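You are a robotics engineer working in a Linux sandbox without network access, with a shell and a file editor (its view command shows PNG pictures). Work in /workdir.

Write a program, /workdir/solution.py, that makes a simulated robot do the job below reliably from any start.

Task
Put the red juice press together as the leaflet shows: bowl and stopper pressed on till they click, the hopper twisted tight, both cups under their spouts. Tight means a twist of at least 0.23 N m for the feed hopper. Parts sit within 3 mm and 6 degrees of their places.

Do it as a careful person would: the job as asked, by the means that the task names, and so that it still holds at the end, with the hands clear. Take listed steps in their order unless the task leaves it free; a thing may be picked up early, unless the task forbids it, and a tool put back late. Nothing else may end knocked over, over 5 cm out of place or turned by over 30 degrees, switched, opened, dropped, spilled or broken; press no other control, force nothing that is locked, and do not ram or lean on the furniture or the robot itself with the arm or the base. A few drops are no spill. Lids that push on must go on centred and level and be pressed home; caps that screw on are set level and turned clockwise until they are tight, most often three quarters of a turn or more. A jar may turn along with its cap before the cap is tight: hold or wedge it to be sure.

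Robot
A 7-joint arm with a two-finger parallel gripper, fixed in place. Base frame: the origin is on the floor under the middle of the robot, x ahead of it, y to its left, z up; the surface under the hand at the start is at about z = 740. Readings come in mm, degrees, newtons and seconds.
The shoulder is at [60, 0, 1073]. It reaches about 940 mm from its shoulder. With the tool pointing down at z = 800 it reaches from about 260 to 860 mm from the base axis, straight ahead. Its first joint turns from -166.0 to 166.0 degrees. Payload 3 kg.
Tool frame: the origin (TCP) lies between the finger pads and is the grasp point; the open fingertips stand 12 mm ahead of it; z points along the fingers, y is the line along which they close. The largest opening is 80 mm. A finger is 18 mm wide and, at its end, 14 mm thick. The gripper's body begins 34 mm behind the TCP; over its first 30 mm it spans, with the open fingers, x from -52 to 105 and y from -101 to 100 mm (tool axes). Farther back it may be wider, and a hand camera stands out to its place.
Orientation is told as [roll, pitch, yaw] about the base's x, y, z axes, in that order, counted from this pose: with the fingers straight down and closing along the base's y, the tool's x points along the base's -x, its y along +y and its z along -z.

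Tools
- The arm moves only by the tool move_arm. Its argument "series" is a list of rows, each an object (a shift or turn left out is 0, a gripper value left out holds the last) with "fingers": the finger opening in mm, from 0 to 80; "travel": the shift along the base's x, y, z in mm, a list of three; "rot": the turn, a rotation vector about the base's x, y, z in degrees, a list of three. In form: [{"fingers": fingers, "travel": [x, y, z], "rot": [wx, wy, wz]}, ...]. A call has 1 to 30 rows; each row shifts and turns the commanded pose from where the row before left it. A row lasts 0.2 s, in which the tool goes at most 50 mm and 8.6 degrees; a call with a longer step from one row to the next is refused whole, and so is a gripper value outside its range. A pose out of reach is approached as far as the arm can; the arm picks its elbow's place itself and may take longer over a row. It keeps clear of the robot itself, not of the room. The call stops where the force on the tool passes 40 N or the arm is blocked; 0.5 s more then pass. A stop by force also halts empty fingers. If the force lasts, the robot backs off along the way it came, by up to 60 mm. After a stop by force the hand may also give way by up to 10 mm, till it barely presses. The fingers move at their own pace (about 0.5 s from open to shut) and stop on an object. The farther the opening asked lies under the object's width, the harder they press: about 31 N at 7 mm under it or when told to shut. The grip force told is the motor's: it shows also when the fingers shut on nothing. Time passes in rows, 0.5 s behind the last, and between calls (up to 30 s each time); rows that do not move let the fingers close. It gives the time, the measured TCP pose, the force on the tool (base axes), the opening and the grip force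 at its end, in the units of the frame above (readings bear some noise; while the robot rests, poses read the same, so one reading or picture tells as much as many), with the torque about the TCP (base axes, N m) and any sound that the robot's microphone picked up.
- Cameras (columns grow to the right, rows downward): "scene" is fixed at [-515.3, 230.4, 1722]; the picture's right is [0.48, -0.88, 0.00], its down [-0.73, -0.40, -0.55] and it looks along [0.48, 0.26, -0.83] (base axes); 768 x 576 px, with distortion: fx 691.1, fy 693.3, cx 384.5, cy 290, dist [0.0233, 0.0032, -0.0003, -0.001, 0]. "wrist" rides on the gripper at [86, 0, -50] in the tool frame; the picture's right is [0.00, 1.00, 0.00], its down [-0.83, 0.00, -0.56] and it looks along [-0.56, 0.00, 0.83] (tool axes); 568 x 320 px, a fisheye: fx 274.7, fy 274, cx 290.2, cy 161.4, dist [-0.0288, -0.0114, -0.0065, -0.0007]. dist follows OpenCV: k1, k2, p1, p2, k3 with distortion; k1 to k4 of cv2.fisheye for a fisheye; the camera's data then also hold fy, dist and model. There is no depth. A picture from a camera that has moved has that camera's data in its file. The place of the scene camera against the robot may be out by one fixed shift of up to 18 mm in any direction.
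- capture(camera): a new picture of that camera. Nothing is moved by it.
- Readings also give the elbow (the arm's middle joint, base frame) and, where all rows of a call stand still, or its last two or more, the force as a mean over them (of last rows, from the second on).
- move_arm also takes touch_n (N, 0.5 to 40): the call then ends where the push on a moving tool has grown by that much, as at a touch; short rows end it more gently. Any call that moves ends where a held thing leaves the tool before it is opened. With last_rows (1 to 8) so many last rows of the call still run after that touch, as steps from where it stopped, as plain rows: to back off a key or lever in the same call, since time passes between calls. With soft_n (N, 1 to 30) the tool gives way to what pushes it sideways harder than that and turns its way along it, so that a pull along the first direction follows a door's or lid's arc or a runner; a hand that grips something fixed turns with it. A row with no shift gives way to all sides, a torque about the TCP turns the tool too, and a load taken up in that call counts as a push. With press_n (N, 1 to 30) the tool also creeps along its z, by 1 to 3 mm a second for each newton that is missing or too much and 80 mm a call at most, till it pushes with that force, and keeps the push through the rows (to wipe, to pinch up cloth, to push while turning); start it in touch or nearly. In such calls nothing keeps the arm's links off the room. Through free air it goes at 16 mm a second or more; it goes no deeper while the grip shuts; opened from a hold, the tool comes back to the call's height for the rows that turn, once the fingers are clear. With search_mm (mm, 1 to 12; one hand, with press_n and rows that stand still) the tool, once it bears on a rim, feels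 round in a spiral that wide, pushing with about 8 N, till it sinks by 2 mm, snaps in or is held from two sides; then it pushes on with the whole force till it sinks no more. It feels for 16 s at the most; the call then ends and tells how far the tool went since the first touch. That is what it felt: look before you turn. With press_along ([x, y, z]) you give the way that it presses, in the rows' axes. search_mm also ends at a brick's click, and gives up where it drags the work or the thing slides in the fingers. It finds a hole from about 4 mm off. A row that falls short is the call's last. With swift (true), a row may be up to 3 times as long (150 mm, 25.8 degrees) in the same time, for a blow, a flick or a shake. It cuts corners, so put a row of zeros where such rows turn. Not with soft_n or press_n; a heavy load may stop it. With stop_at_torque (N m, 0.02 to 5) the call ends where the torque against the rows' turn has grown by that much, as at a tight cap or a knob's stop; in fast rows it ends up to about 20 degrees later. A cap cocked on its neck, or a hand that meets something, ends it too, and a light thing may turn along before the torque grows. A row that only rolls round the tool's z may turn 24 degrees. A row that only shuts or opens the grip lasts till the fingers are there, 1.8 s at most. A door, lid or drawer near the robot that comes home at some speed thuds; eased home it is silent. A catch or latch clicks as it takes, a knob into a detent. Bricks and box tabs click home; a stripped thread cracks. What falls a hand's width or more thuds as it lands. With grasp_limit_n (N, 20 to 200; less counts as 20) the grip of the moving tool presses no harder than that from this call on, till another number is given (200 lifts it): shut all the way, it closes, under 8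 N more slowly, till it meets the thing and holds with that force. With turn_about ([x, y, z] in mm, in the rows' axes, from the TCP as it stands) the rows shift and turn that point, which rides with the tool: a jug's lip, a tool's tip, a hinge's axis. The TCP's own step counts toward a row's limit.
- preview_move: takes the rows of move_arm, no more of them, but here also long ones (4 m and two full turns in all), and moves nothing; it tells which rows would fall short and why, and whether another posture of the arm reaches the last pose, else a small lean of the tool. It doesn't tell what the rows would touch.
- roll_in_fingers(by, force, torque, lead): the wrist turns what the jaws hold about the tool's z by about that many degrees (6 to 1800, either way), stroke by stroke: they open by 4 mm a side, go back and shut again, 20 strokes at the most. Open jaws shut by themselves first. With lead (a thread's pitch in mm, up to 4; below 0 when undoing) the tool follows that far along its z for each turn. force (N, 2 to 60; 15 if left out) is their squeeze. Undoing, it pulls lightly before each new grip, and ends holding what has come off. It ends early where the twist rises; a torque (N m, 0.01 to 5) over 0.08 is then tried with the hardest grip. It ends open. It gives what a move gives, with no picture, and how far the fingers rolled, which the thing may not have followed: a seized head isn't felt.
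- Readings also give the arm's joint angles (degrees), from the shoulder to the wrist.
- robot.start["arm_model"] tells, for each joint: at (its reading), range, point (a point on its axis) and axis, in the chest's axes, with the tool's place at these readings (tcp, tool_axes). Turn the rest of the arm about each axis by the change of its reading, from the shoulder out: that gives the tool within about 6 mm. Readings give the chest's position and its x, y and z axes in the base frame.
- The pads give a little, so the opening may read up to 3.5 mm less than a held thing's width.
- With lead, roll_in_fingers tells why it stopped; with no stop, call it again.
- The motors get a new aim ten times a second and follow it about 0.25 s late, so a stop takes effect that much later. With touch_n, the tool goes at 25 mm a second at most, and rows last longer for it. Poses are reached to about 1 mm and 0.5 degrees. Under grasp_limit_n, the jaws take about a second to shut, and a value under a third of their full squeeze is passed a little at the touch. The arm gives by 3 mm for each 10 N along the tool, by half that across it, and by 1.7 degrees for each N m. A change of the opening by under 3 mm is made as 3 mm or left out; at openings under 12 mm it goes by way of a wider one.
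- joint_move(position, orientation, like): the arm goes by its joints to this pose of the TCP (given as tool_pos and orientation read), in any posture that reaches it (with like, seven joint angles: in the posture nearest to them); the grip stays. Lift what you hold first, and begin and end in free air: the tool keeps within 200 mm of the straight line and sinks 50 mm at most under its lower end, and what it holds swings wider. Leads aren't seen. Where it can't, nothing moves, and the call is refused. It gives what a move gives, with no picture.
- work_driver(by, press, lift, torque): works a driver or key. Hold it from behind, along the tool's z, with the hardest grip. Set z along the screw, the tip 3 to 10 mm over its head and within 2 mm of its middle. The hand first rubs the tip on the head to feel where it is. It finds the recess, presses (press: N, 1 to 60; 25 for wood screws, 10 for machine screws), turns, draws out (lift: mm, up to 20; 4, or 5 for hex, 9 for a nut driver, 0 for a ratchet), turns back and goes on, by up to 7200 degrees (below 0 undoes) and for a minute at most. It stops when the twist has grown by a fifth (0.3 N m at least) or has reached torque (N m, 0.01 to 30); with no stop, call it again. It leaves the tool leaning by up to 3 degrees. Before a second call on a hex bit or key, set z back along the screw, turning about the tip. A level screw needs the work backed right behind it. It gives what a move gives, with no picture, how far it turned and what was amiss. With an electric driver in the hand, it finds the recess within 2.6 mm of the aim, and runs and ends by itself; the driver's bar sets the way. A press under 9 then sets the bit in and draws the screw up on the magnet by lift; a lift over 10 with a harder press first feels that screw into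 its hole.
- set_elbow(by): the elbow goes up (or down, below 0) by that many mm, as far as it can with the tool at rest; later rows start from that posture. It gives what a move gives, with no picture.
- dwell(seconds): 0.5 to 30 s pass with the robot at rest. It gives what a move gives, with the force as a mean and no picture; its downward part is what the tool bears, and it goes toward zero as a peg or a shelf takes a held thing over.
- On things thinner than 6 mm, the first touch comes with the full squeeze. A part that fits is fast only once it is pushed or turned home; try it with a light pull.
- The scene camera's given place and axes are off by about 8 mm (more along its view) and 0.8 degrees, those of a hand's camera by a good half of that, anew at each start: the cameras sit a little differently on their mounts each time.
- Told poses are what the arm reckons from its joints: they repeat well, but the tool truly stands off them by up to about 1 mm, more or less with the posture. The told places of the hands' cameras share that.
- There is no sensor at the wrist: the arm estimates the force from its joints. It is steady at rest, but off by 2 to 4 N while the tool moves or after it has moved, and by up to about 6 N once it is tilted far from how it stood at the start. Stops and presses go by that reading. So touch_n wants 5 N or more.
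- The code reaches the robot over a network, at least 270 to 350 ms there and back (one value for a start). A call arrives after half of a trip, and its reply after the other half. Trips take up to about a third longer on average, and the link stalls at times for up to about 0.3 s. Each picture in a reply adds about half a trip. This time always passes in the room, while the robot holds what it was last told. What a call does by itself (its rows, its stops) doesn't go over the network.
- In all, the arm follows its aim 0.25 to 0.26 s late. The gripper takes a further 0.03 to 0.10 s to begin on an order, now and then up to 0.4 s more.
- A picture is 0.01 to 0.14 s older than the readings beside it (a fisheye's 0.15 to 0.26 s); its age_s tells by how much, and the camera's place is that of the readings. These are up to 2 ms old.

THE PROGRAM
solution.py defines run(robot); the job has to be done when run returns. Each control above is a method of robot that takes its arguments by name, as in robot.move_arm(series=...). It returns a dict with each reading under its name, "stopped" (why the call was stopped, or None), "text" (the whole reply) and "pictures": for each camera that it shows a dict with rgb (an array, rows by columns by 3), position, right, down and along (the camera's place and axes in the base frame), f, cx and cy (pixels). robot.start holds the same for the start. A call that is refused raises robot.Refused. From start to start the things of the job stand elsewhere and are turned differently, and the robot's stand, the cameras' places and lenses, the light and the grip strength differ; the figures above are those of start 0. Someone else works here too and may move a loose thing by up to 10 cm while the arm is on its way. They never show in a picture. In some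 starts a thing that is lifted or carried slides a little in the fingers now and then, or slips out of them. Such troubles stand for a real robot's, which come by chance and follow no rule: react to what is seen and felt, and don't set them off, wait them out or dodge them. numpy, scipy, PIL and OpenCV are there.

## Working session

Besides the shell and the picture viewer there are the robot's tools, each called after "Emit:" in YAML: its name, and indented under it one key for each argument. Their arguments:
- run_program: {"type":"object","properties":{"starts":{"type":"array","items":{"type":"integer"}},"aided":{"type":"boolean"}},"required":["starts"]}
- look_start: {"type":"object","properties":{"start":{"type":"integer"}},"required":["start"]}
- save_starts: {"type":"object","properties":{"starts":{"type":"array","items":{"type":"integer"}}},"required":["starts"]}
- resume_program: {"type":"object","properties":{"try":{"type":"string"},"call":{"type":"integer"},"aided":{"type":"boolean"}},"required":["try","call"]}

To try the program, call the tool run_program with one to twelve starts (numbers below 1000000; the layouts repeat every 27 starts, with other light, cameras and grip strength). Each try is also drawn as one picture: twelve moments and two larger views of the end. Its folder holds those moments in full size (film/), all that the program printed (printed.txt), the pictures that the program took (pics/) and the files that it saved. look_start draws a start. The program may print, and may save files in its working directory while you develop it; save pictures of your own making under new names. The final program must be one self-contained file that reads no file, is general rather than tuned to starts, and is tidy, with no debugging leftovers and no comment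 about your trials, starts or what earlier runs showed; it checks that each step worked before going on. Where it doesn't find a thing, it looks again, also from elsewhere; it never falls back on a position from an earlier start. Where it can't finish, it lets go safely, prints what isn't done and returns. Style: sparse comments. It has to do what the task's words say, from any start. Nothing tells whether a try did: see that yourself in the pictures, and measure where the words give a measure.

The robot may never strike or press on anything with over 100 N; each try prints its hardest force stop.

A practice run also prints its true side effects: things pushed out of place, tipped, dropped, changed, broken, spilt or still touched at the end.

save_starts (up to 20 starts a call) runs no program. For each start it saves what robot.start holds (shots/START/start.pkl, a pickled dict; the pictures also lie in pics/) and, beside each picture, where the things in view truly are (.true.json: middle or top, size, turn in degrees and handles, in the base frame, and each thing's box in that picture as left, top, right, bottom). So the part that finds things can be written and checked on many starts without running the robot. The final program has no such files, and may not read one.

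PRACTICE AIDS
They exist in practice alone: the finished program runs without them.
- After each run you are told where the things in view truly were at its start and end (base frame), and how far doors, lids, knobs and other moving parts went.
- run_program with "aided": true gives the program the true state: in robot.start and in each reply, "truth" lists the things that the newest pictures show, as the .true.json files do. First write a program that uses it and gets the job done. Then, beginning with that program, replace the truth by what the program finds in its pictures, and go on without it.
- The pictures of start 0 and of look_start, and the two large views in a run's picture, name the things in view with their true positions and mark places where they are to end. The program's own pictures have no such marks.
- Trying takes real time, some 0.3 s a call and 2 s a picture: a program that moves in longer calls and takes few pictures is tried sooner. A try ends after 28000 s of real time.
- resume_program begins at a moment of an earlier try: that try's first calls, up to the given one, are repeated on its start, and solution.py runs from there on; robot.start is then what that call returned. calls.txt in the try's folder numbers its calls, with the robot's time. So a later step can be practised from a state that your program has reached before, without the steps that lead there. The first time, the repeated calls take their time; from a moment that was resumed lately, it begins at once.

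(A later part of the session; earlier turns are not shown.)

```bash
cd /workdir; cat src/3_*.py src/4_*.py
```

```text
# Colours are log red/green, log blue/green and log brightness.
RED, GREEN, LIME = (0.9, -0.1, -0.82), (-0.42, -0.62, -0.65), (-0.36, -0.3, -0.33)
BROWN, DARK_BROWN, SMOKE = (0.24, -0.16, -1.0), (0.18, -0.12, -1.25), (-0.08, 0.01, -0.4)
WHITE, PALE, SHADED, GREY, BLACK = (-0.01, 0, -0.05), (0, -0.02, -0.3), (0.01, -0.04, -0.62), (-0.01, 0.01, -0.92), (-0.02, 0.03, -1.3)
GREEN_RING, GREY_RING, SOCKET = (-68, -82), (68, -82), polar(80, -130)[:2]
CUP = lathe((0, 0), (25.7, 0), (28.9, 72), (25.5, 72), (22.7, 3.2), (0, 3.2))
BOWL_WALL = lathe((11.5, 0), (56, 0), (56, 81.7), (52.3, 81.7), (52.3, 4.2), (11.5, 4.2))

MOTOR = Shape([lathe((0, 8), (67, 8), (63, 70), (55.5, 98), (0, 98)),
               lathe((0, 98), (11, 98), (11, 100), (5.5, 100), (5.5, 128), (0, 128)),
               ring(27, 31.8, 14, 19, GREEN_RING), ring(27, 31.8, 14, 19, GREY_RING)],
              [((0, -27, 5), (111.6, 99.6, 3), (0, 0, 0))],
              [(RED, bands((65, 40), (59.5, 84))), (GREEN, bands((29.4, 19), at=GREEN_RING)),
               (GREY, bands((29.4, 19), at=GREY_RING))])
LEAFLET = Shape(boxes=[((0, -14, 133), (210, 1, 151), (-28, 0, 0))], step=8,
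                paint=[(WHITE, np.array([(x, 0.53 * z - 87, z) for x in (-204, 204) for z in range(15, 260, 20)], float))])
JUICE_CUP = Shape([CUP], paint=[(LIME, bands((26.5, 18), (27.7, 52)))], clear=True)
PULP_CUP = Shape([CUP], paint=[(GREY, bands((26.5, 18), (27.7, 52), (24.7, 52), (12, 0)))])
PLAIN_BOWL = Shape([BOWL_WALL], paint=[(SMOKE, bands((55.5, 45), (55.5, 70)))], clear=True)
BOWL = Shape([BOWL_WALL, ring(6.5, 9.2, 16, 25, SOCKET)],
             [spoke(74.5, -130, 9.2, (19, 10.2, 6.5)), spoke(74.3, -50, 10, (18.5, 10.5, 6.2))],
             [(SMOKE, bands((55.5, 45))),
              (GREEN, np.vstack([bands((7.5, 25), at=SOCKET), [polar(r, -130, z) for r in (62, 67, 89) for z in (3, 16)]]))],
             clear=True)
CAGE = Shape([ring(46.5, 51.1, 57.7, 68), ring(46.5, 51.1, 0, 6.4)], paint=[(WHITE, bands((48.6, 68), (48.6, 6), (48.6, 0), (51, 63)))])
STRAINER = Shape([lathe((13, 0), (32.5, 0), (43.5, 64.5), (45.2, 64.5), (45.2, 74), (38.5, 74), (38.5, 64), (30.5, 7.5), (13, 7.5))],
                 paint=[(BROWN, bands((42, 74), (45.2, 69), (22, 7), (22, 0))), (PALE, bands((35.8, 20), (39.9, 45)))])
AUGER_PAINT = [(DARK_BROWN, bands((27.5, 22), (23.5, 38), (16, 50.5), (14, 0))), (SHADED, bands((6.6, 64), (2, 71.5)))]
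PLAIN_AUGER = Shape([lathe((0, 0), (23, 0), (28.5, 10), (29, 28), (21.5, 47), (12, 55), (6.6, 56), (6.6, 71), (0, 72))], paint=AUGER_PAINT)
AUGER = Shape([lathe((0, 0), (23.5, 0), (25, 8), (25, 28), (21.7, 38), (17, 48), (11.5, 54), (6.6, 56), (6.6, 70.5), (0, 72))],
              paint=AUGER_PAINT, rib=helix((28.6, 28.7, 30, 26.8, 23), 7.2, 48.2, 2.5))
HOPPER = Shape([lathe((60, 0), (60, 14), (24.5, 13.6), (25, 67.5), (28.5, 74), (24.5, 74), (20.5, 66), (20.5, 9), (56, 9), (56, 0))],
               paint=[(BLACK, bands((50, 14), (35, 14), (24.2, 40), (20, 50), (40, 9)))])
PUSHER = Shape([lathe((0, 0), (18, 0), (19.5, 2.5), (19.5, 58.2), (29.5, 58.2), (29.5, 61), (13.6, 61), (14, 76.8), (11, 80), (0, 80))],
               paint=[(PALE, bands((22, 61), (7, 80))), (SHADED, bands((19.5, 15), (19.5, 40)))])
STOPPER = Shape([lathe((0, 0), (4.8, 0), (6.1, 7.6), (8.7, 7.6), (9.4, 19.8), (7.2, 22), (0, 22))],
                paint=[(RED, bands((3, 22), (9.1, 14), (5.4, 3.5), (2, 0)))], step=1.0)


# ---------------------------------------------------------------- vision

class View:
    """A wrist picture. The mount holds the camera's true offset, as a shift and a turn in its own axes."""

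    def __init__(self, picture, mount, tool, opening):
        self.lens, self.mount, self.opening = picture, mount, opening
        told = pose(picture['position'], np.array([picture['right'], picture['down'], picture['along']]).T)
        told = 0.6 * told + 0.4 * tool @ CAMERA
        u, _, v = np.linalg.svd(told[:3, :3].T)
        self.told_axes, self.told_place = u @ v, told[:3, 3]
        self.tool = pose(self.told_place, self.told_axes.T) @ inverse(CAMERA)
        smooth = cv2.GaussianBlur(picture['rgb'].astype(np.float32), (0, 0), 0.7)
        self.gx, self.gy = (cv2.Scharr(np.log(smooth + 25), -1, *order) / 32 for order in ((1, 0), (0, 1)))
        red, green, blue = cv2.split(np.log(smooth + 12))
        light = (red + green + blue) / 3
        self.colour = cv2.merge([red - green - 0.13, blue - green + 0.16, light - np.percentile(light[40:240, 60:500], 85)])
        self.mask_fingers()

    def mask_fingers(self):
        height, width = self.colour.shape[:2]
        self.free, self.maps = np.zeros((height, width), np.uint8), {}
        cv2.circle(self.free, (width // 2, height // 2), int(0.48 * width), 1, -1)
        self.free[[0, 1, -2, -1]] = 0
        for side, box in product((-1, 1), FINGER):
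            self.mask(carry(self.tool, finger_skin(box, self.opening, side, 50)))

    def mask(self, points):
        hull = cv2.convexHull(np.int32(np.round(self.project(points))))
        cv2.fillConvexPoly(self.free, hull, 0)
        cv2.polylines(self.free, [hull], True, 0, 3)
        self.maps = {}

    @property
    def place(self):
        return self.told_place + self.mount[:3] @ self.told_axes

    @property
    def axes(self):
        return cv2.Rodrigues(np.radians(self.mount[3:]))[0].T @ self.told_axes

    def pixel(self, q):
        lens, k = self.lens, self.lens['dist']
        r = np.hypot(q[..., 0], q[..., 1]) + 1e-9
        t = np.minimum(np.arctan2(r, q[..., 2]), 1.4)
        scale = t * np.polyval([k[3], k[2], k[1], k[0], 1], t * t) / r
        return q[..., :2] * scale[..., None] * [lens['f'], lens['fy']] + [lens['cx'], lens['cy']]

    def project(self, points):
        return self.pixel((points - self.place) @ self.axes.T)

    def slopes(self, points):
        """Camera coordinates, pixels, and how the pixels change with the camera coordinates."""
        q = (points - self.place) @ self.axes.T
        uv = self.pixel(q)
        return q, uv, np.stack([self.pixel(q + 0.1 * e) - uv for e in np.eye(3)], -1) * 10

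    @staticmethod
    def sample(image, uv):
        uv = uv.astype(np.float32).reshape(-1, uv.shape[-2], 2)
        return cv2.remap(image, uv[..., 0], uv[..., 1], cv2.INTER_LINEAR)

    def edge_maps(self, slack):
        """Edge strength over its surroundings, in per cent, for eight directions and spread by slack pixels."""
        if slack not in self.maps:
            layers = []
            for angle in np.arange(8) * np.pi / 8:
                across, along = (np.sqrt(((self.gx * np.cos(a) + self.gy * np.sin(a)) ** 2).mean(2)) for a in (angle, angle + np.pi / 2))
                strength = np.float32(np.maximum(across - along, 0) ** 2)
                strength = cv2.dilate(strength / (strength + 0.018 ** 2), np.ones((2 * slack - 1,) * 2))
                layers.append(cv2.GaussianBlur(strength, (0, 0), 0.6 * slack) - 0.7 * cv2.blur(strength, (27, 27)))
            self.maps[slack] = np.int8(np.rint(100 * np.float32(layers) * self.free))
        return self.maps[slack]


def likeness(seen, colours):
    tolerance = [0.06, 0.06, 0.4] + 0.3 * np.hypot(colours[:, :1], colours[:, 1:2])
    miss = (seen - np.float32(colours)) / np.float32(tolerance)
    return np.exp(-0.5 * np.einsum('...i,...i->...', miss, miss))


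def scan(shape, T, shifts, views, slack, most=5):
    """How well the shape matches, in edges and colour, at the pose T moved by each of the shifts."""
    sums, middle = np.zeros((4, len(shifts))), carry(T, shape.middle)
    for view in nearest_views(views, middle, most):
        points, tangents, spots, colours = shape.template(carry(inverse(T), view.place), 1 + (slack > 2))
        q, uv, D = view.slopes(carry(T, np.vstack([points, spots, shape.middle])))
        slide = np.float32(shifts @ view.axes.T)
        moved = np.float32(uv - uv[-1])[:-1] + (slide @ np.float32(D - D[-1])[:-1].reshape(-1, 3).T).reshape(len(shifts), -1, 2)
        moved = np.int32(moved + np.float32(view.pixel(q[-1] + slide) + 0.5)[:, None])
        height, width = view.free.shape
        cell = np.clip(moved[..., 1], 0, height - 1) * width + np.clip(moved[..., 0], 0, width - 1)
        n, free, weight = len(points), view.free.take(cell), 300 / np.linalg.norm(q[-1])
        along = np.einsum('nij,nj->ni', D[:n], tangents @ T[:3, :3].T @ view.axes.T)
        layer = np.int32(np.rint(heading(along) / 22.5 + 4)) % 8
        sums[0] += weight / 100 * view.edge_maps(slack).take(cell[:, :n] + layer * height * width).mean(1)
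        sums[1] += weight * free[:, :n].mean(1)
        if len(spots):
            sums[2] += weight * (likeness(view.colour.reshape(-1, 3).take(cell[:, n:], 0), colours) * free[:, n:]).mean(1)
            sums[3] += weight * free[:, n:].mean(1)
    return np.maximum(sums[0], 0) / (sums[1] + 0.3) * (0.1 + sums[2] / (sums[3] + 0.3))


def nearest_views(views, point, most):
    costs = []
    for view in views:
        q = view.axes @ (point - view.place)
        off = np.abs(view.pixel(q) - [view.lens['cx'], view.lens['cy']]) / [290, 185]
        costs.append(np.linalg.norm(q) * (1 + off.max() ** 4) if off.max() < 1 else np.inf)
    return [views[i] for i in np.argsort(costs)[:most] if np.isfinite(costs[i])]


def best_match(shape, poses, shifts, views, slack):
    scores = np.array([scan(shape, T, shifts, views, slack) for T in poses])
    which, where = np.unravel_index(scores.argmax(), scores.shape)
    return scores[which, where], shifted(poses[which], shifts[where])


def match(shape, T, views):
    return scan(shape, T, np.zeros((1, 3)), views, 2)[0]


def grid(reach, step):
    ticks = np.arange(-int(reach / step), int(reach / step) + 1) * step
    return np.stack(np.meshgrid(ticks, ticks, [0.0]), -1).reshape(-1, 3)


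def edge_profiles(view, shape, T, about, frame, reach):
    """Edge candidates across each outline point, and how the point moves with the pose and the mount."""
    points, tangents = shape.outline(carry(inverse(T), view.place))
    points = carry(T, points)
    q, uv, D = view.slopes(points)
    normal = unit(np.einsum('nij,nj->ni', D, tangents @ T[:3, :3].T @ view.axes.T)[:, ::-1] * [1, -1])
    seen = view.sample(view.free, uv)[0] > 0
    if seen.sum() < 8:
        return None
    points, q, uv, D, normal = (a[seen] for a in (points, q, uv, D, normal))
    g = np.einsum('ni,nij->nj', normal, D)
    G = g @ view.axes
    J = np.c_[G @ frame, np.radians(np.cross(points - about, G)) @ frame, -g, np.radians(np.cross(g, q))]
    offsets = np.arange(-reach - 0.5, reach + 0.6, 0.5)
    line = uv[:, None] + normal[:, None] * offsets[:, None]
    gx, gy, nx, ny = view.sample(view.gx, line), view.sample(view.gy, line), normal[:, :1, None], normal[:, 1:, None]
    across, along = np.sqrt(((gx * nx + gy * ny) ** 2).mean(-1)), np.sqrt(((gx * ny - gy * nx) ** 2).mean(-1))
    a, b, c = across[:, :-2], across[:, 1:-1], across[:, 2:]
    strength = np.where((b >= a) & (b > c), np.maximum(b - along[:, 1:-1], 0), 0) ** 2
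    where = offsets[1:-1] + np.clip(0.25 * (a - c) / (a - 2 * b + c - 1e-9), -0.25, 0.25)
    strength = strength / (strength + 0.018 ** 2)
    best = np.argsort(-strength, axis=1)[:, :reach + 1]
    return J, np.take_along_axis(where, best, 1), np.take_along_axis(strength, best, 1)


def fit(shape, T, views, spread, reaches=(8, 3), about=None, frame=np.eye(3)):
    """Moves the shape onto the edges in the views; returns its pose and the share of its outline that is matched.

    The spread says how far it may shift and turn in the frame's axes; six more numbers free the camera mount.
    """
    spread, random, total, quality = np.array(spread, float) + 1e-4, np.random.default_rng(1), np.zeros(len(spread)), 0.0
    about = carry(T, shape.middle) if about is None else about
    for reach in reaches:
        found = [p for p in (edge_profiles(view, shape, T, about, frame, reach) for view in views) if p]
        if not found:
            return T, 0.0
        J, where, strength = (np.vstack(part) for part in zip(*found))
        J, x = J[:, :len(spread)], np.zeros(len(spread))
        if reach > 3:
            some, offsets = slice(None, None, len(J) // 500 + 1), np.arange(-reach - 1, reach + 1.1, 0.5)
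            sigma = np.minimum(spread, 0.6 * reach / (np.sqrt((J ** 2).mean(0)) + 1e-6))
            samples = random.normal(size=(1200, len(x))) * sigma
            for width in np.geomspace(reach / 4 + 0.5, 0.8, 6):
                table = (strength[some, None] * np.exp(-0.5 * ((where[some, None] - offsets[:, None]) / width) ** 2)).max(2)
                cell = np.clip(np.rint((samples @ J[some].T - offsets[0]) * 2), 0, len(offsets) - 1).astype(int)
                score = table[np.arange(len(table)), cell].mean(1) - 0.002 * (((total + samples) / spread) ** 2).sum(1)
                elite = samples[np.argsort(-score)[:30]]
                x = elite[0]
                samples = elite[random.integers(12, size=1200)] + random.normal(size=(1200, 30)) @ (elite - elite.mean(0)) / 8
                samples[0] = x
        for width in (1.2, 1.2, 1, 1, 1, 0.9, 0.9, 0.8, 0.8, 0.8):
            weights = strength * np.exp(-0.5 * ((where - (J @ x)[:, None]) / width) ** 2)
            best = np.arange(len(J)), weights.argmax(1)
            w, prior = weights[best], 4 / spread ** 2
            x = np.linalg.solve(J.T @ (J * w[:, None]) + np.diag(prior), J.T @ (w * where[best]) - prior * total)
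        spin, quality = turn(frame @ x[3:6]), w.mean()
        T = pose(about + frame @ x[:3] + spin @ (T[:3, 3] - about), spin @ T[:3, :3])
        about, total = about + frame @ x[:3], total + x
        if len(x) > 6:
            views[0].mount += x[6:]
    return T, quality


def fit_turn(shape, T, views):
    """Fits just the turn round the shape's own axis, as little of its outline shows that."""
    return fit(shape, T, views, [0, 0, 0, 0, 0, 8], (16, 4), frame=T[:3, :3])


def colour_cast(motor, views):
    """How far the camera tints the motor's grey top."""
    top = carry(motor, bands((30, 98), (45, 98)))
    seen = np.vstack([view.sample(view.colour, view.project(top))[0] for view in nearest_views(views, top[0], 8)])
    return np.clip(np.median(seen, 0) - [0.01, -0.015, 0], -0.15, 0.15) * [1, 1, 0]


def red_spots(picture, height):
    """Where the larger red patches of a scene picture lie at that height, the largest first."""
    rgb = cv2.GaussianBlur(picture['rgb'].astype(np.float32), (0, 0), 1.5) + 8
    red = np.uint8((rgb[..., 0] > 2.3 * rgb[..., 1]) & (rgb[..., 0] > 45))
    _, _, stats, middles = cv2.connectedComponentsWithStats(red)
    K = np.array([[picture['f'], 0, picture['cx']], [0, picture['fy'], picture['cy']], [0, 0, 1]])
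    spots = []
    for i in 1 + np.argsort(-stats[1:, cv2.CC_STAT_AREA]):
        if stats[i, cv2.CC_STAT_AREA] > 100:
            x, y = cv2.undistortPoints(middles[i].reshape(1, 1, 2), K, np.array(picture['dist'])).ravel()
            ray = np.array([x, y, 1]) @ [picture['right'], picture['down'], picture['along']]
            spots.append(picture['position'] + ray * (height - picture['position'][2]) / ray[2])
    return spots
```

```bash
cd /workdir; cat src/5_*.py src/6_*.py
```

```text
# ---------------------------------------------------------------- the arm

class Kinematics:
    def __init__(self, start):
        model, chest = start['arm_model'], np.array(start['chest axes']).T
        self.zero, self.range = np.array(model['at']), np.array(model['range'])
        self.points = np.array(model['point']) @ chest.T + start['chest position']
        self.axes = unit(np.array(model['axis']) @ chest.T)
        self.tcp = chest @ model['tcp'] + start['chest position']
        self.tool = chest @ np.array(model['tool_axes']).T
        self.shoulder = self.points[0]

    def forward(self, joints):
        R, t, points, axes = np.tile(np.eye(3), (len(joints), 1, 1)), np.zeros((len(joints), 3)), [], []
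        for point, axis, angle in zip(self.points, self.axes, (joints - self.zero).T):
            points.append(R @ point + t)
            axes.append(R @ axis)
            R = R @ turn(angle[:, None] * axis)
            t = points[-1] - R @ point
        return R @ self.tcp + t, R @ self.tool, np.stack(points, 1), np.stack(axes, 1)

    def links(self, joints):
        tcp, tool, points, axes = self.forward(joints)
        forearm = points[:, 5, None] - FOREARM[:, :1] * axes[:, 4, None] + FOREARM[:, 1:] * axes[:, 5, None]
        return np.concatenate([forearm, tcp[:, None] - tool[:, None, :, 2] * [[200], [250]]], 1)

    def solve(self, poses):
        """Elbow-up postures for the poses, and how many degrees each has to spare (below 0: out of reach)."""
        place, axes = poses[:, :3, 3], poses[:, :3, :3]
        joints = np.tile([0.0, 25, 0, 105, 0, 50, 0], (len(poses), 1))
        joints[:, 0] = heading(place - self.shoulder)
        joints[:, 6] = wrap(joints[:, 0] - yaw_and_swing(axes)[0], -45)
        for step in range(24):
            tcp, tool, points, hinges = self.forward(joints)
            error = np.c_[(place - tcp) / 300, np.radians(turn_of(axes @ tool.transpose(0, 2, 1)))]
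            J = np.concatenate([np.cross(hinges, tcp[:, None] - points) / 300, hinges], 2).transpose(0, 2, 1)
            pull = -np.radians(joints) * [0, 0, 0.5, 0, 0.15, 0, 0] * (step < 18)
            wanted = error[..., None] - J @ pull[..., None]
            move = pull + (J.transpose(0, 2, 1) @ np.linalg.solve(J @ J.transpose(0, 2, 1) + 2e-4 * np.eye(6), wanted))[..., 0]
            joints = joints + np.degrees(move * np.minimum(1, 0.4 / (np.abs(move).max(1, keepdims=True) + 1e-9)))
            joints[:, 3] = np.maximum(joints[:, 3], 30)
        low, high = self.range.T.copy()
        low[3:6], high[4] = (38, -100, 6), 100
        spare = np.minimum(joints - low, high - joints).min(1) - 4
        return joints, np.where(np.linalg.norm(error, axis=1) < 0.005, spare, -90)


class Arm:
    def __init__(self, robot):
        self.robot, self.kinematics = robot, Kinematics(robot.start)
        self.reply, self.held_width, self.snaps, self.popped = robot.start, None, 0, False
        self.aim = self.tool

    @property
    def tool(self):
        axes = Rotation.from_euler('xyz', self.reply['orientation'], degrees=True).as_matrix()
        return pose(self.reply['tool_pos'], axes @ FINGERS_DOWN)

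    @property
    def force(self):
        return np.array(self.reply['ft_force'])

    def bearing(self, place):
        return heading(place - self.kinematics.shoulder)

    def distance(self, place):
        return np.linalg.norm((place - self.kinematics.shoulder)[..., :2], axis=-1)

    def listen(self, reply):
        """A catch snaps as it takes and pops as it opens."""
        heard = str(reply.get('heard'))
        self.snaps += 'snap' in heard
        self.popped |= 'pop' in heard
        return reply

    def capture(self, camera):
        return self.listen(self.robot.capture(camera=camera))['pictures'][camera]

    def note(self, reply):
        self.reply = self.listen(reply)
        if reply['stopped'] or any(key.startswith('out of reach') for key in reply):
            self.aim = self.tool
        if self.held_width is not None and ('left the tool' in str(reply['stopped']) or abs(reply['opening'] - self.held_width) > 2.8):
            self.held_width = None
            raise Trouble('it slipped out of the fingers')
        return reply['stopped']

    def rows_to(self, poses, speed):
        rows, last = [], self.aim
        for T in poses:
            shift, spin = T[:3, 3] - last[:3, 3], turn_of(T[:3, :3] @ last[:3, :3].T)
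            # Far round to the side, the elbow needs time to keep clear of the robot's body.
            slower = 2 if abs(self.bearing(T[:3, 3])) > 105 else 1
            count = int(slower * max(np.linalg.norm(shift) / speed, np.linalg.norm(spin) / 8.5)) + 1
            rows += [{'travel': (shift / count).tolist(), 'rot': (spin / count).tolist()}] * count
            last = T
        return rows

    def move(self, *poses, speed=40, swerves=2, **options):
        """Goes straight from pose to pose; tells why it stopped, if it did."""
        rows = self.rows_to(poses, speed)
        self.aim = poses[-1]
        for first in range(0, len(rows), 30):
            if self.note(self.robot.move_arm(series=rows[first:first + 30], **options)):
                break
        if swerves and "robot's body" in str(self.reply['stopped']):
            # Lowering the elbow swings the forearm away from the robot's mast.
            self.note(self.robot.set_elbow(by=-30))
            nearest = np.argmin([max(self.offset(T)) for T in poses])
            return self.move(*poses[nearest:], speed=speed, swerves=swerves - 1, **options)
        return self.reply['stopped']

    def touch(self, place, speed, force=6):
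        """Goes straight for the place, without turning; tells whether something stopped it."""
        start, way = self.aim, unit(place - self.aim[:3, 3])
        stopped = self.move(pose(place, start[:3, :3]), speed=speed, touch_n=force)
        if "row's line" in str(stopped):
            self.aim = shifted(start, way * (way @ (self.tool - start)[:3, 3]))
        return bool(stopped)

    def sync(self, tool):
        """In free air the tool stands at its aim, so a reading corrects what is known of that."""
        share = 0.5 if self.is_at(self.aim, 1.5) else 1.0
        spin = turn(share * turn_of(tool[:3, :3] @ self.aim[:3, :3].T))
        self.aim = pose((self.aim + share * (tool - self.aim))[:3, 3], spin @ self.aim[:3, :3])

    def raise_elbow(self):
        """The elbow drifts sideways over many moves, but the room for the forearm is judged with it up."""
        joints = np.array([self.reply['joint angles'], self.kinematics.solve(self.aim[None])[0][0]])
        elbows = self.kinematics.forward(joints)[2][:, 3]
        # With the upper arm near the vertical, this would turn the shoulder half round.
        if apart(*elbows) > 60 and joints[:, 1].min() > 15:
            self.note(self.robot.set_elbow(by=100))

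    def fingers(self, opening):
        """Moves the fingers and waits till they rest."""
        for _ in range(4):
            before = self.reply['opening']
            self.note(self.robot.move_arm(series=[{'fingers': float(opening)}]))
            if min(abs(self.reply['opening'] - before), abs(self.reply['opening'] - opening)) < 0.6:
                break

    def pushing(self):
        """The way to press so that the yielding arm pushes straight down."""
        return unit(polar(-0.13, self.bearing(self.aim[:3, 3]), -1))

    def bear_down(self, force):
        """Pushes down from a touch, up to that force or till a catch takes."""
        snaps, idle = self.snaps, self.force[2]
        for _ in range(12):
            missing = min(force + idle, 35) - self.force[2]
            if missing < 2 or self.snaps > snaps or self.move(shifted(self.aim, self.pushing() * min(missing / 2.6, 3)), speed=2):
                break
        debug('pressed', self.tool[2, 3], self.force, self.snaps > snaps, self.force @ polar(1, self.bearing(self.aim[:3, 3])), self.distance(self.aim[:3, 3]))

    def press_home(self):
        """Presses till the catch takes; if it has not, a light push is kept, as it may take when the grip opens."""
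        start, snaps = self.aim, self.snaps
        self.bear_down(33)
        self.move(pose([*start[:2, 3], self.tool[2, 3] + (0.5 if self.snaps > snaps else -2.5)], start[:3, :3]), speed=5)

    def pull_up(self, height):
        goal = self.tool[2, 3] + height
        for _ in range(14):
            if self.tool[2, 3] > goal or self.move(shifted(self.aim, -2 * self.pushing()), speed=1):
                break

    def twist(self, angle, axis, force, torque, pace=3.0):
        """Turns the tool round an upright axis while it presses down; tells whether the torque stopped it."""
        count = int(np.ceil(abs(angle) / pace))
        poses = [turned(self.aim, angle * (i + 1) / count, axis) for i in range(count)]
        stopped = self.move(*poses, press_n=force, press_along=self.pushing().tolist(), stop_at_torque=torque)
        debug('twisted', self.tool, self.force, self.reply['torque'], str(stopped)[:30])
        return 'torque' in str(stopped)

    def ease_off(self):
        """Takes the push off after a twist."""
        for _ in range(4):
            if self.force[2] > 4:
                self.move(shifted(self.aim, -self.pushing() * (self.force[2] - 1) / 2.4), speed=5)
        self.aim = self.tool

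    def can_follow(self, poses):
        rows = self.rows_to(poses, 400)
        try:
            return 'would fall short' not in self.listen(self.robot.preview_move(series=self.merged(rows)))
        except self.robot.Refused:
            return False

    @staticmethod
    def merged(rows):
        """Joins equal rows into long ones."""
        groups = []
        for row in rows:
            if groups and groups[-1][0] is row:
                groups[-1][1] += 1
            else:
                groups.append([row, 1])
        return [{key: [v * count for v in row[key]] for key in row} for row, count in groups]

    def arc(self, start, goal, fineness=1):
        """Poses on a curve round the shoulder, turning the way that the last joint allows."""
        ends, shoulder = [], self.kinematics.shoulder
        joint7 = self.reply['joint angles'][6]
        for T, middle in ((start, -joint7), (goal, 45)):
            yaw, tip = yaw_and_swing(T[:3, :3])
            bearing = self.bearing(T[:3, 3])
            ends.append(np.r_[self.distance(T[:3, 3]), bearing, T[2, 3], wrap(yaw - bearing, middle), tip])
        count = int(fineness * (np.abs(ends[1] - ends[0])[:4] / [120, 12, 120, 40]).max()) + 1
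        return [pose(polar(*v[:3]) + shoulder * [1, 1, 0], turn(v[4:]) @ tool_axes(v[1] + v[3]))
                for v in np.linspace(*ends, count + 1)[1:]]

    def change_posture(self, T, like=None):
        angles = Rotation.from_matrix(T[:3, :3] @ FINGERS_DOWN).as_euler('xyz', degrees=True)
        options = {} if like is None else {'like': like.tolist()}
        try:
            reply = self.robot.joint_move(position=T[:3, 3].tolist(), orientation=angles.tolist(), **options)
        except self.robot.Refused:
            return False
        self.aim = T
        return not self.note(reply)

    def offset(self, T):
        return apart(self.tool[:3, 3], T[:3, 3]), np.linalg.norm(turn_of(self.tool[:3, :3] @ T[:3, :3].T))

    def is_at(self, T, within):
        return max(self.offset(T)) < within


# ---------------------------------------------------------------- the parts

class Grip:
    """A place on a part for the pads, which meet it so far ahead of the TCP. Inner grips spread the fingers."""

    def __init__(self, height, width, cost=0.0, radius=0.0, ahead=0.0, inner=False):
        self.height, self.width, self.cost, self.radius, self.ahead, self.inner = height, width, cost, radius, ahead, inner
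        self.loose = width - 22 if inner else min(80, width + 20)
        self.tight = min(80, width + 9) if inner else 0

    def grasp(self, lean):
        return backed(pose((0, self.radius, self.height), tool_axes(0, lean)), self.ahead)

    def suits(self, shape, lean):
        T = self.grasp(lean)
        coming = min(shape.distance(carry(backed(T, by), hand_skin(self.loose, 3))).min() for by in (0, 8, 16, 28))
        holding = shape.distance(carry(T, hand_skin(self.width + (-9 if self.inner else 7), 3))).min()
        return coming > 2 and holding > 0 and (abs(lean) <= 25 or not self.inner)


class Part:
    """The seat is its place on the motor; it comes into that from so far above. Rests are the tilts that it can lie at."""

    def __init__(self, name, shape, seat=(0, 0, 0), entry=0, grips=(), rests=(), plain=None):
        self.name, self.shape, self.seat, self.entry, self.grips, self.rests = name, shape, pose(seat), entry, grips, rests
        self.plain, self.is_keyed = plain or shape, shape is BOWL
        self.rim = {BOWL: 2, STRAINER: 4, AUGER: 17, STOPPER: 5}.get(shape, entry)
        self.pose, self.home, self.lost_at, self.seated, self.failed_grasps, self.misses = None, None, None, False, [], 0
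        self.clicks = shape in (BOWL, STOPPER)
        self.is_fast = not self.clicks and shape is not HOPPER

    @property
    def middle(self):
        return carry(self.pose, self.shape.middle)

    @property
    def least_score(self):
        """The longer it is missed, the poorer a match will do."""
        return max(0.1 - 0.012 * self.misses, 0.05)

    @cached_property
    def holds(self):
        leans = np.r_[-170:-50:10, -50:50:5, 50:181:10]
        return [(grip, lean) for grip in self.grips for lean in leans if grip.suits(self.plain, lean)]

    def spin_for(self, grasp):
        """The turn round its own axis, if that is free, which brings the pads onto the y axis of a goal."""
        return pose(axes=rz(0 if self.is_keyed else 90 - heading(grasp[:3, 1])))


def wall_grips(height, radius, thickness, cost, ahead=3):
    return [Grip(height, thickness, cost, side * radius, ahead) for side in (-1, 1)]


def leaflet_steps():
    cup = [Grip(49, 55.6), Grip(57, 56.2, 0.7), Grip(64, 56.4, 1.5), Grip(36, 54.6, 1), Grip(10, 52.6, 4)]
    bowl = [Grip(74, 75.8, ahead=6, inner=True), Grip(75, 75.8, 1, ahead=7, inner=True), *wall_grips(75, 53.9, 3.2, 8)]
    cage = [Grip(62, 65.9, ahead=5, inner=True), *wall_grips(63, 48.6, 4.7, 8), *wall_grips(3, 48.6, 4.7, 10)]
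    strainer = [Grip(69, 51, ahead=3.5, inner=True), *wall_grips(69, 42.1, 6.2, 8), Grip(12, 69, 10, ahead=4)]
    auger = [Grip(66, 13.5, ahead=4), Grip(67, 13.5, 1, ahead=6), Grip(22, 55, 6, ahead=4)]
    pusher = [Grip(73, 26.8, ahead=4), Grip(74, 26.8, 1, ahead=6), Grip(30, 38.6, 5), Grip(8, 38.6, 6)]
    stopper = [Grip(19, 17.6, ahead=3.5), Grip(19, 17.6, 3, ahead=6), Grip(12.5, 17.6, 6, ahead=10.5)]
    return [
        Part('juice cup', JUICE_CUP, (*GREEN_RING, 12), 7, cup, (88, 180)),
        Part('pulp cup', PULP_CUP, (*GREY_RING, 12), 7, cup, (88, 180)),
        Part('bowl', BOWL, (0, 0, 98), 30, bowl, (90, 180), PLAIN_BOWL),
        Part('wiper cage', CAGE, (0, 0, 103), 77, cage, (90, 180)),
        Part('strainer', STRAINER, (0, 0, 103), 77, strainer, (79, 180)),
        Part('auger', AUGER, (0, 0, 111), 69, auger, (70, 90, 116), PLAIN_AUGER),
        Part('hopper', HOPPER, (0, 0, 172), 10, [Grip(54, 48.3), Grip(70, 55, 6, ahead=3)], (118,)),
        Part('pusher', PUSHER, (0, 0, 188), 58, pusher, (80, 130, 180)),
        Part('stopper', STOPPER, (*SOCKET, 117), 8, stopper, (90, 180))]
```

```bash
cd /workdir; cat src/7_*.py
```

```text
# ---------------------------------------------------------------- what stands where

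def best_of(scored):
    return max(scored, key=lambda entry: entry[0])


def alike(stances, stance):
    return [max(tilt, stance[0]) < 30 or (tilt == stance[0] and abs(wrap(towards - stance[1])) < 50) for tilt, towards in stances]


class Bench:
    def __init__(self, kinematics):
        self.kinematics, self.area = kinematics, None
        self.motor, self.leaflet, self.parts = Part('motor', MOTOR), Part('leaflet', LEAFLET), leaflet_steps()
        self.bowl, self.hopper, self.pusher, self.stopper = (p for p in self.parts if p.shape in (BOWL, HOPPER, PUSHER, STOPPER))

    def things(self, but=None):
        return [thing for thing in (self.motor, self.leaflet, *self.parts) if thing.pose is not None and thing is not but]

    def seat(self, part):
        return self.motor.pose @ part.seat

    def is_on_press(self, part):
        return part.pose is not None and apart(part.middle[:2], self.seat(part)[:2, 3]) < 25

    def shift_motor(self, T):
        for part in self.parts:
            if self.is_on_press(part):
                part.pose = T @ inverse(self.motor.pose) @ part.pose
        self.motor.pose = T

    def fence(self, points):
        """The hand keeps over the area between the shoulder and these points, as walls may stand beyond it."""
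        self.area = ConvexHull(np.vstack([points, self.kinematics.shoulder])[:, :2]).equations

    def outside(self, points):
        return (points[..., :2] @ self.area[:, :2].T + self.area[:, 2]).max(-1)

    def clearance(self, points, but=None, most=40):
        """For each set of points, how near it comes to any thing."""
        nearest = np.full(points.shape[:-1], most, np.float32)
        low, high = points.min(-2), points.max(-2)
        for thing in self.things(but):
            middle, size = thing.middle, thing.shape.size + most
            for i in np.flatnonzero(apart(np.clip(middle, low, high), middle) < size):
                near = apart(points[i], middle) < size
                distance = thing.shape.distance(carry(inverse(thing.pose), points[i, near]))
                nearest[i, near] = np.minimum(nearest[i, near], distance)
        return nearest.min(-1)

    def arm_room(self, joints, but=None):
        return self.clearance(self.kinematics.links(joints), but, FOREARM_RADIUS + 50) - FOREARM_RADIUS

    def judge(self, tools, body, but=None, floor=BOARD, room=2.5, rise=0):
        """The cost of each tool pose; infinite if it is out of reach, also when raised, or the body has no room."""
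        cost, lean = np.full(len(tools), np.inf), between(tools[:, :3, 2], -UP)
        lowest = tools[:, 2, 3] + (tools[:, 2, :3] @ body.T).min(1)
        good = np.flatnonzero((lean < 52) & (lowest > floor + 1))
        if len(good):
            raised = tools[good] + np.outer([0, 0, rise, 0], [0, 0, 0, 1])
            joints, spare = self.kinematics.solve(np.vstack([tools[good], raised]))
            spare = spare.reshape(2, -1).min(0)
            good, joints, spare = (a[spare > 0] for a in (good, joints[:len(good)], spare))
        if len(good):
            points = carry(np.float32(tools[good]), body)
            clear, beside = self.clearance(points, but, room + 14), self.arm_room(joints, but)
            out = np.maximum(self.outside(points[:, ::7]).max(1), self.outside(self.kinematics.links(joints)).max(1) + FOREARM_RADIUS)
            allowed = (clear > room) & (beside > 15) & (out < 165 + np.maximum(self.outside(tools[good, :3, 3]), 0))
            costs = ((lean[good] / 15) ** 2 + (room + 14 - clear) / 4 + (50 - beside) / 10 + np.maximum(12 - spare, 0) / 4
                     + np.maximum(out - 60, 0) / 12 + 3 * np.maximum(floor + 3.5 - lowest[good], 0))
            cost[good] = np.where(allowed, costs, np.inf)
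        return cost

    def viewpoints(self, point, count, distance, body, subject=None, aside=0.0):
        """Tool poses from which the camera sees the point from different sides."""
        bearing, tools, costs = heading(point - self.kinematics.shoulder), [], []
        for yaw, lean, further in product(range(-90, 200, 30), (-14, 0, 14), (0, 60, 140)):
            R = tool_axes(bearing + yaw, lean)
            sight = R @ unit(CAMERA[:3, 2] + [0, aside, 0])
            tools.append(pose(point - (distance + further) * sight - R @ CAMERA[:3, 3], R))
            costs.append(further / 35)
        tools = np.array(tools)
        eyes = carry(tools, CAMERA[None, :3, 3])
        sights = eyes[:, 0] - point
        costs = costs + self.judge(tools, body, floor=850, room=25) + np.where(self.outside(carry(tools, body[::7])).max(1) > 90, np.inf, 0)
        if subject:
            target = subject.middle + subject.shape.middle / 2
            costs += 7 * (self.clearance(target + (eyes - target) * np.linspace(0.1, 1, 40)[:, None], subject) < 4)
        chosen = []
        while len(chosen) < count and np.isfinite(costs).any():
            chosen.append(costs.argmin())
            costs += 8 * np.exp(-(between(sights, sights[chosen[-1]]) / 35) ** 2)
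            costs[chosen[-1]] = np.inf
        return [tools[i] for i in sorted(chosen)]

    def detect(self, part, views, centre, reach, any_way_up=True, ruled_out=()):
        """The best match for the part within reach of the centre, as a score and a pose."""
        shape, shifts = part.plain, grid(80, 8)
        stances = [(0, 0)]
        if any_way_up:
            stances += [(tilt, h) for tilt in (15, *part.rests) for h in range(0, 360, {15: 60, 180: 360}.get(tilt, 20))]
        tiles = grid(reach + 70, 160) + [*centre[:2], 745]
        tiles = tiles[apart(tiles[:, :2], self.kinematics.shoulder[:2]) < 1020]
        if not len(tiles):
            return 0.0, None
        places = (tiles[:, None] + shifts).reshape(-1, 3)
        scores = np.array([np.concatenate([scan(shape, shifted(shape.resting(*stance), tile), shifts, views, 3) for tile in tiles])
                           for stance in stances])
        scores[:, (apart(places[:, :2], centre[:2]) > reach) | ~self.is_free(part, places + shape.middle)] = 0
        for place in ruled_out:
            scores[:, apart(places[:, :2], place[:2]) < 30] = 0
        found, least = [(0.0, None)], max(0.55 * scores.max(), 0.04)
        for attempt in range(12):
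            which, where = np.unravel_index((scores if attempt else scores[:1]).argmax(), scores.shape)
            if scores[which, where] > (least if attempt else 0.04) and (attempt < 5 or best_of(found)[0] < 0.15):
                scores[np.ix_(alike(stances, stances[which]), apart(places, places[where]) < 30)] = 0
                found.append(self.settle(part, views, places[where], *stances[which]))
        score, T = best_of(found)
        if score and any_way_up:
            place = np.r_[carry(T, shape.middle)[:2], 745]
            scores = np.array([scan(shape, shifted(shape.resting(*stance), place), grid(12, 2) + UP * z, views, 2).max()
                               for stance in stances for z in (-4, 3)]).reshape(-1, 2).max(1)
            scores += [tilt % 180 == 0 for tilt, _ in stances]
            for _ in range(4):
                stance = stances[scores.argmax()]
                scores[alike(stances, stance)] = 0
                found.append(self.settle(part, views, place, *stance))
        return best_of(found)

    def is_free(self, part, places):
        """Where the middle of a loose part may be: not at the robot, inside another part or behind the leaflet."""
        free = np.hypot(*places[:, :2].T) > 290
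        for other in self.parts:
            if other is not part and other.pose is not None:
                free &= apart(places, other.middle) > 0.55 * other.shape.size
        if self.leaflet.pose is not None:
            free &= (np.abs(carry(inverse(self.leaflet.pose), places)[:, :2] - [0, 80]) > [220, 170]).any(1)
        return free

    def plausible(self, part, T):
        """How far a match there is believed."""
        middle, skin = carry(T, part.plain.middle), carry(T, part.plain.skin[::5])
        sunk = skin[:, 2].min() < TABLE - 8 or MOTOR.distance(carry(inverse(self.motor.pose), skin)).min() < -4
        if sunk or not self.is_free(part, middle[None])[0]:
            return 0.0
        return 0.6 if apart(middle[:2], self.motor.middle[:2]) < 100 else 1.0

    def settle(self, part, views, place, tilt, towards):
        """The score and the exact pose of a part that lies about so."""
        shape, tilt = part.plain, tilt * (tilt > 30)
        if tilt % 180:
            stances = [(tilt + more, towards + by, z) for more, by, z in product((-7, 0, 7), (-10, 0, 10), (TABLE, BOARD))]
        else:
            stances = [(tilt, 0, TABLE), (tilt, 0, BOARD)]
            stances += [(tilt + more, h, TABLE) for more in (8, 17) if more > shape.least_tilt for h in range(0, 360, 45)]
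        _, T = best_match(shape, [shifted(shape.resting(t, h), [*place[:2], z]) for t, h, z in stances], grid(12, 3), views, 2)
        T, quality = self.refine(part, self.spin(part, T, views), nearest_views(views, place, 6))
        # The head of an upturned stopper alone passes for an upright one; an upright bowl passes for an upturned one.
        weight = {STOPPER: 2.9, PLAIN_BOWL: 1.6}.get(shape, 2) if T[2, 2] < -0.9 else 2
        score = max(match(either, T, views) for either in {shape, part.shape})
        return weight * quality * score * self.plausible(part, T), T

    @staticmethod
    def spin(part, T, views):
        """Finds the turn round its own axis of a part that is not round."""
        if part.shape.is_round:
            return T
        return best_match(part.shape, [T @ pose(axes=rz(yaw)) for yaw in range(0, 360, 10)], grid(3, 3), views, 2)[1]

    def detect_on_press(self, part, views):
        """The score and the pose of the part in its seat or, if that matches clearly better, cocked or caught above it."""
        seat, middle = self.seat(part), pose(part.plain.middle)
        cocked = [seat @ middle @ pose(axes=turn(polar(tilt, towards))) @ inverse(middle)
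                  for tilt, towards in [(0, 0), *product((10, 22), range(0, 360, 45))]]
        shifts = np.vstack([grid(12, 3) + UP * z for z in range(3, part.entry + 16, 3)])
        found = []
        for T, play, weight in ((seat, 1, 1), (best_match(part.plain, cocked, shifts, views, 2)[1], 3, 0.7)):
            T, quality = fit(part.shape, self.spin(part, T, views), views, [play] * 5 + [0 if part.shape.is_round else 5], (4, 3))
            if part.is_keyed:
                T, quality = fit_turn(part.shape, T, views)
            found.append((2 * weight * quality * match(part.shape, T, views), T))
            debug('on press', part, T, quality, found[-1][0])
        return best_of(found)

    def is_seated(self, part, T):
        off = inverse(self.seat(part)) @ T
        shift = carry(off, part.shape.middle) - part.shape.middle
        return (np.hypot(*shift[:2]) < 3 and abs(shift[2]) < (5.5 if part.shape is HOPPER else 3.5) and between(off[:3, 2], UP) < 5
                and not (part.is_keyed and abs(heading(off[:3, 0])) > 4))

    @staticmethod
    def refine(part, T, views, reaches=(6, 3)):
        """Fits a loose part; one that is nearly level is taken to stand flat on the table or a board."""
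        shape, twist = part.shape, 0 if part.shape.is_round else 5
        T, quality = fit(shape, T, views, [3, 3, 3, 4, 4, twist], reaches, frame=T[:3, :3])
        if part.is_keyed:
            T, quality = fit_turn(shape, T, views)
        up = UP * np.sign(T[2, 2])
        if between(T[:3, 2], up) < shape.least_tilt:
            axes, middle = turn(swing(T[:3, 2], up)) @ T[:3, :3], carry(T, shape.middle)
            level = TABLE if middle[2] - shape.middle[2] < (TABLE + BOARD) / 2 - 1 else BOARD
            if abs(middle[2] - shape.middle[2] - level) < 6:
                middle[2] = level + shape.middle[2]
            return fit(shape, pose(middle - axes @ shape.middle, axes), views, [3, 3, 0.3, 0, 0, twist], (3, 3))
        return T, quality

    def plan(self, part, goals, rise, steepest=180):
        """A grip, the tool's pose on the part and one of the goals, such that it can be taken and put there."""
        yaws = heading(part.pose[2, :3]) + np.arange(0, 360, 15)
        holds = [(grip, lean, yaw) for grip, lean in part.holds if abs(lean) <= steepest for yaw in yaws]
        grasps = np.array([pose(axes=rz(yaw)) @ grip.grasp(lean) for grip, lean, yaw in holds])
        costs = np.array([grip.cost + (min(abs(lean), 45) / 20) ** 2 for grip, lean, _ in holds])
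        tools = part.pose @ grasps
        for tool in part.failed_grasps:
            costs += 6 * (np.linalg.norm(turn_of(tools[:, :3, :3] @ tool[:3, :3].T), axis=1) < 25)
        floor, lift = carry(part.pose, part.shape.skin)[:, 2].min(), part.entry + 35 if self.is_on_press(part) else 120
        for grip in part.grips:
            these = np.array([hold[0] is grip for hold in holds])
            costs[these] += self.judge(tools[these], hand_skin(grip.loose), part, floor, rise=lift)
        order = [i for i in np.argsort(costs) if np.isfinite(costs[i])]
        if not part.is_keyed:
            order = list({holds[i][:2]: i for i in reversed(order)}.values())
            order.sort(key=costs.__getitem__)
        best, batch = (np.inf, None), 240 // max(len(goals), 1)
        for first in range(0, len(order) * bool(goals), batch):
            some = order[first:first + batch]
            if costs[some[0]] + min(extra for _, extra in goals) + 1 > best[0]:
                break
            for grip in {holds[i][0] for i in some}:
                spins = {i: part.spin_for(grasps[i]) for i in some if holds[i][0] is grip}
                pairs = [(i, goal @ spin, extra) for i, spin in spins.items() for goal, extra in goals]
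                totals = self.judge_places(part, grip, np.array([goal @ grasps[i] for i, goal, _ in pairs]), rise)
                totals += [costs[i] + extra for i, _, extra in pairs]
                i, goal, _ = pairs[totals.argmin()]
                best = min(best, (totals.min(), (grip, grasps[i], goal)), key=lambda entry: entry[0])
        return best[1]

    def judge_places(self, part, grip, tools, rise):
        tools = tools + np.outer([0, 0, 7 if part.shape is CAGE else 1, 0], [0, 0, 0, 1])
        return self.judge(tools, hand_skin(grip.loose), part, TABLE, rise=rise)

    def seat_goals(self, part):
        return [(self.seat(part) @ pose(axes=rz(yaw)), 0.0) for yaw in range(0, 360, 360 if part.is_keyed else 15)]

    def seats_in_reach(self, motor):
        """Whether the hand gets at the seats beside the axis, in their turn, with the motor standing so."""
        trial = copy(self)
        trial.motor, trial.parts = copy(self.motor), []
        trial.motor.pose = motor
        for part in self.parts:
            if part.seat[:2, 3].any():
                grip = part.grips[0]
                grasps = [grip.grasp(lean) for hold, lean in part.holds if hold is grip and abs(lean) <= 35]
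                tools = np.array([goal @ grasp for goal, _ in trial.seat_goals(part) for grasp in grasps])
                if not np.isfinite(trial.judge_places(part, grip, tools, part.entry + 40)).any():
                    return False
            trial.parts.append(copy(part))
            trial.parts[-1].pose = trial.seat(part)
        return True

    def free_places(self, part):
        """A few places on the table with room for the part, and their costs."""
        homes = np.array([p.home for p in self.parts if p.home is not None])[:, :2]
        edges = ConvexHull(np.vstack([homes, self.motor.middle[:2]])).equations
        places = grid(700, 35)[:, :2] + self.motor.pose[:2, 3]
        places = np.vstack([homes, places[(places @ edges[:, :2].T + edges[:, 2]).max(1) < -45]])
        room = self.clearance(np.insert(places, 2, BOARD + 20, 1)[:, None], part, 160) - part.shape.size
        costs = np.where(room > 10, np.maximum(90 - room, 0) / 20 + apart(places[:, None], homes).min(1) / 40
                         + ((apart(places, self.kinematics.shoulder[:2]) - 580) / 130) ** 2, np.inf)
        for _ in range(4):
            if np.isfinite(costs).any():
                best = costs.argmin()
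                yield np.r_[places[best], BOARD], costs[best]
                costs[apart(places, places[best]) < 80] = np.inf

    def rest_goals(self, part, tilt, short=0):
        """Poses on the table at that tilt, or so far short of it; a lying part should lie handy for being set up."""
        spots = [(pose(place, rz(h)), cost) for place, cost in self.free_places(part) for h in range(0, 360, 30)]
        onward = np.full(len(spots), 30.0 if tilt else 0.0)
        for grip, lean in part.holds:
            if tilt and spots and 40 <= lean <= 50 and not grip.inner:
                lying = [part.shape.resting(tilt, 0, yaw) @ grip.grasp(lean) for yaw in (0, 180)]
                tools = np.array([spot @ tool for spot, _ in spots for tool in lying])
                costs = self.judge(tools, hand_skin(grip.loose), part, TABLE + 6, 10, 120)
                onward = np.minimum(onward, costs.reshape(-1, 2).min(1))
        stances = [part.shape.resting(tilt + short, 0, yaw) for yaw in ((0, 180) if tilt + short else (0,))]
        return [(spot @ stance, cost + more) for (spot, cost), more in zip(spots, onward) for stance in stances]

    def plan_aside(self, part):
        """A plan for putting the part down, upright or as near to that as the hand can turn it in one go."""
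        tilt = between(part.pose[:3, 2], UP)
        rests = [(0, share * part.shape.safe_tilt) for share in (0, 0.5, 1)]
        rests += [(rest, short) for rest in part.rests for short in (0, 12, 24) if rest + short < min(tilt + 15, 180)]
        return next(filter(None, (self.plan(part, self.rest_goals(part, *rest), 60) for rest in rests)), None)
```

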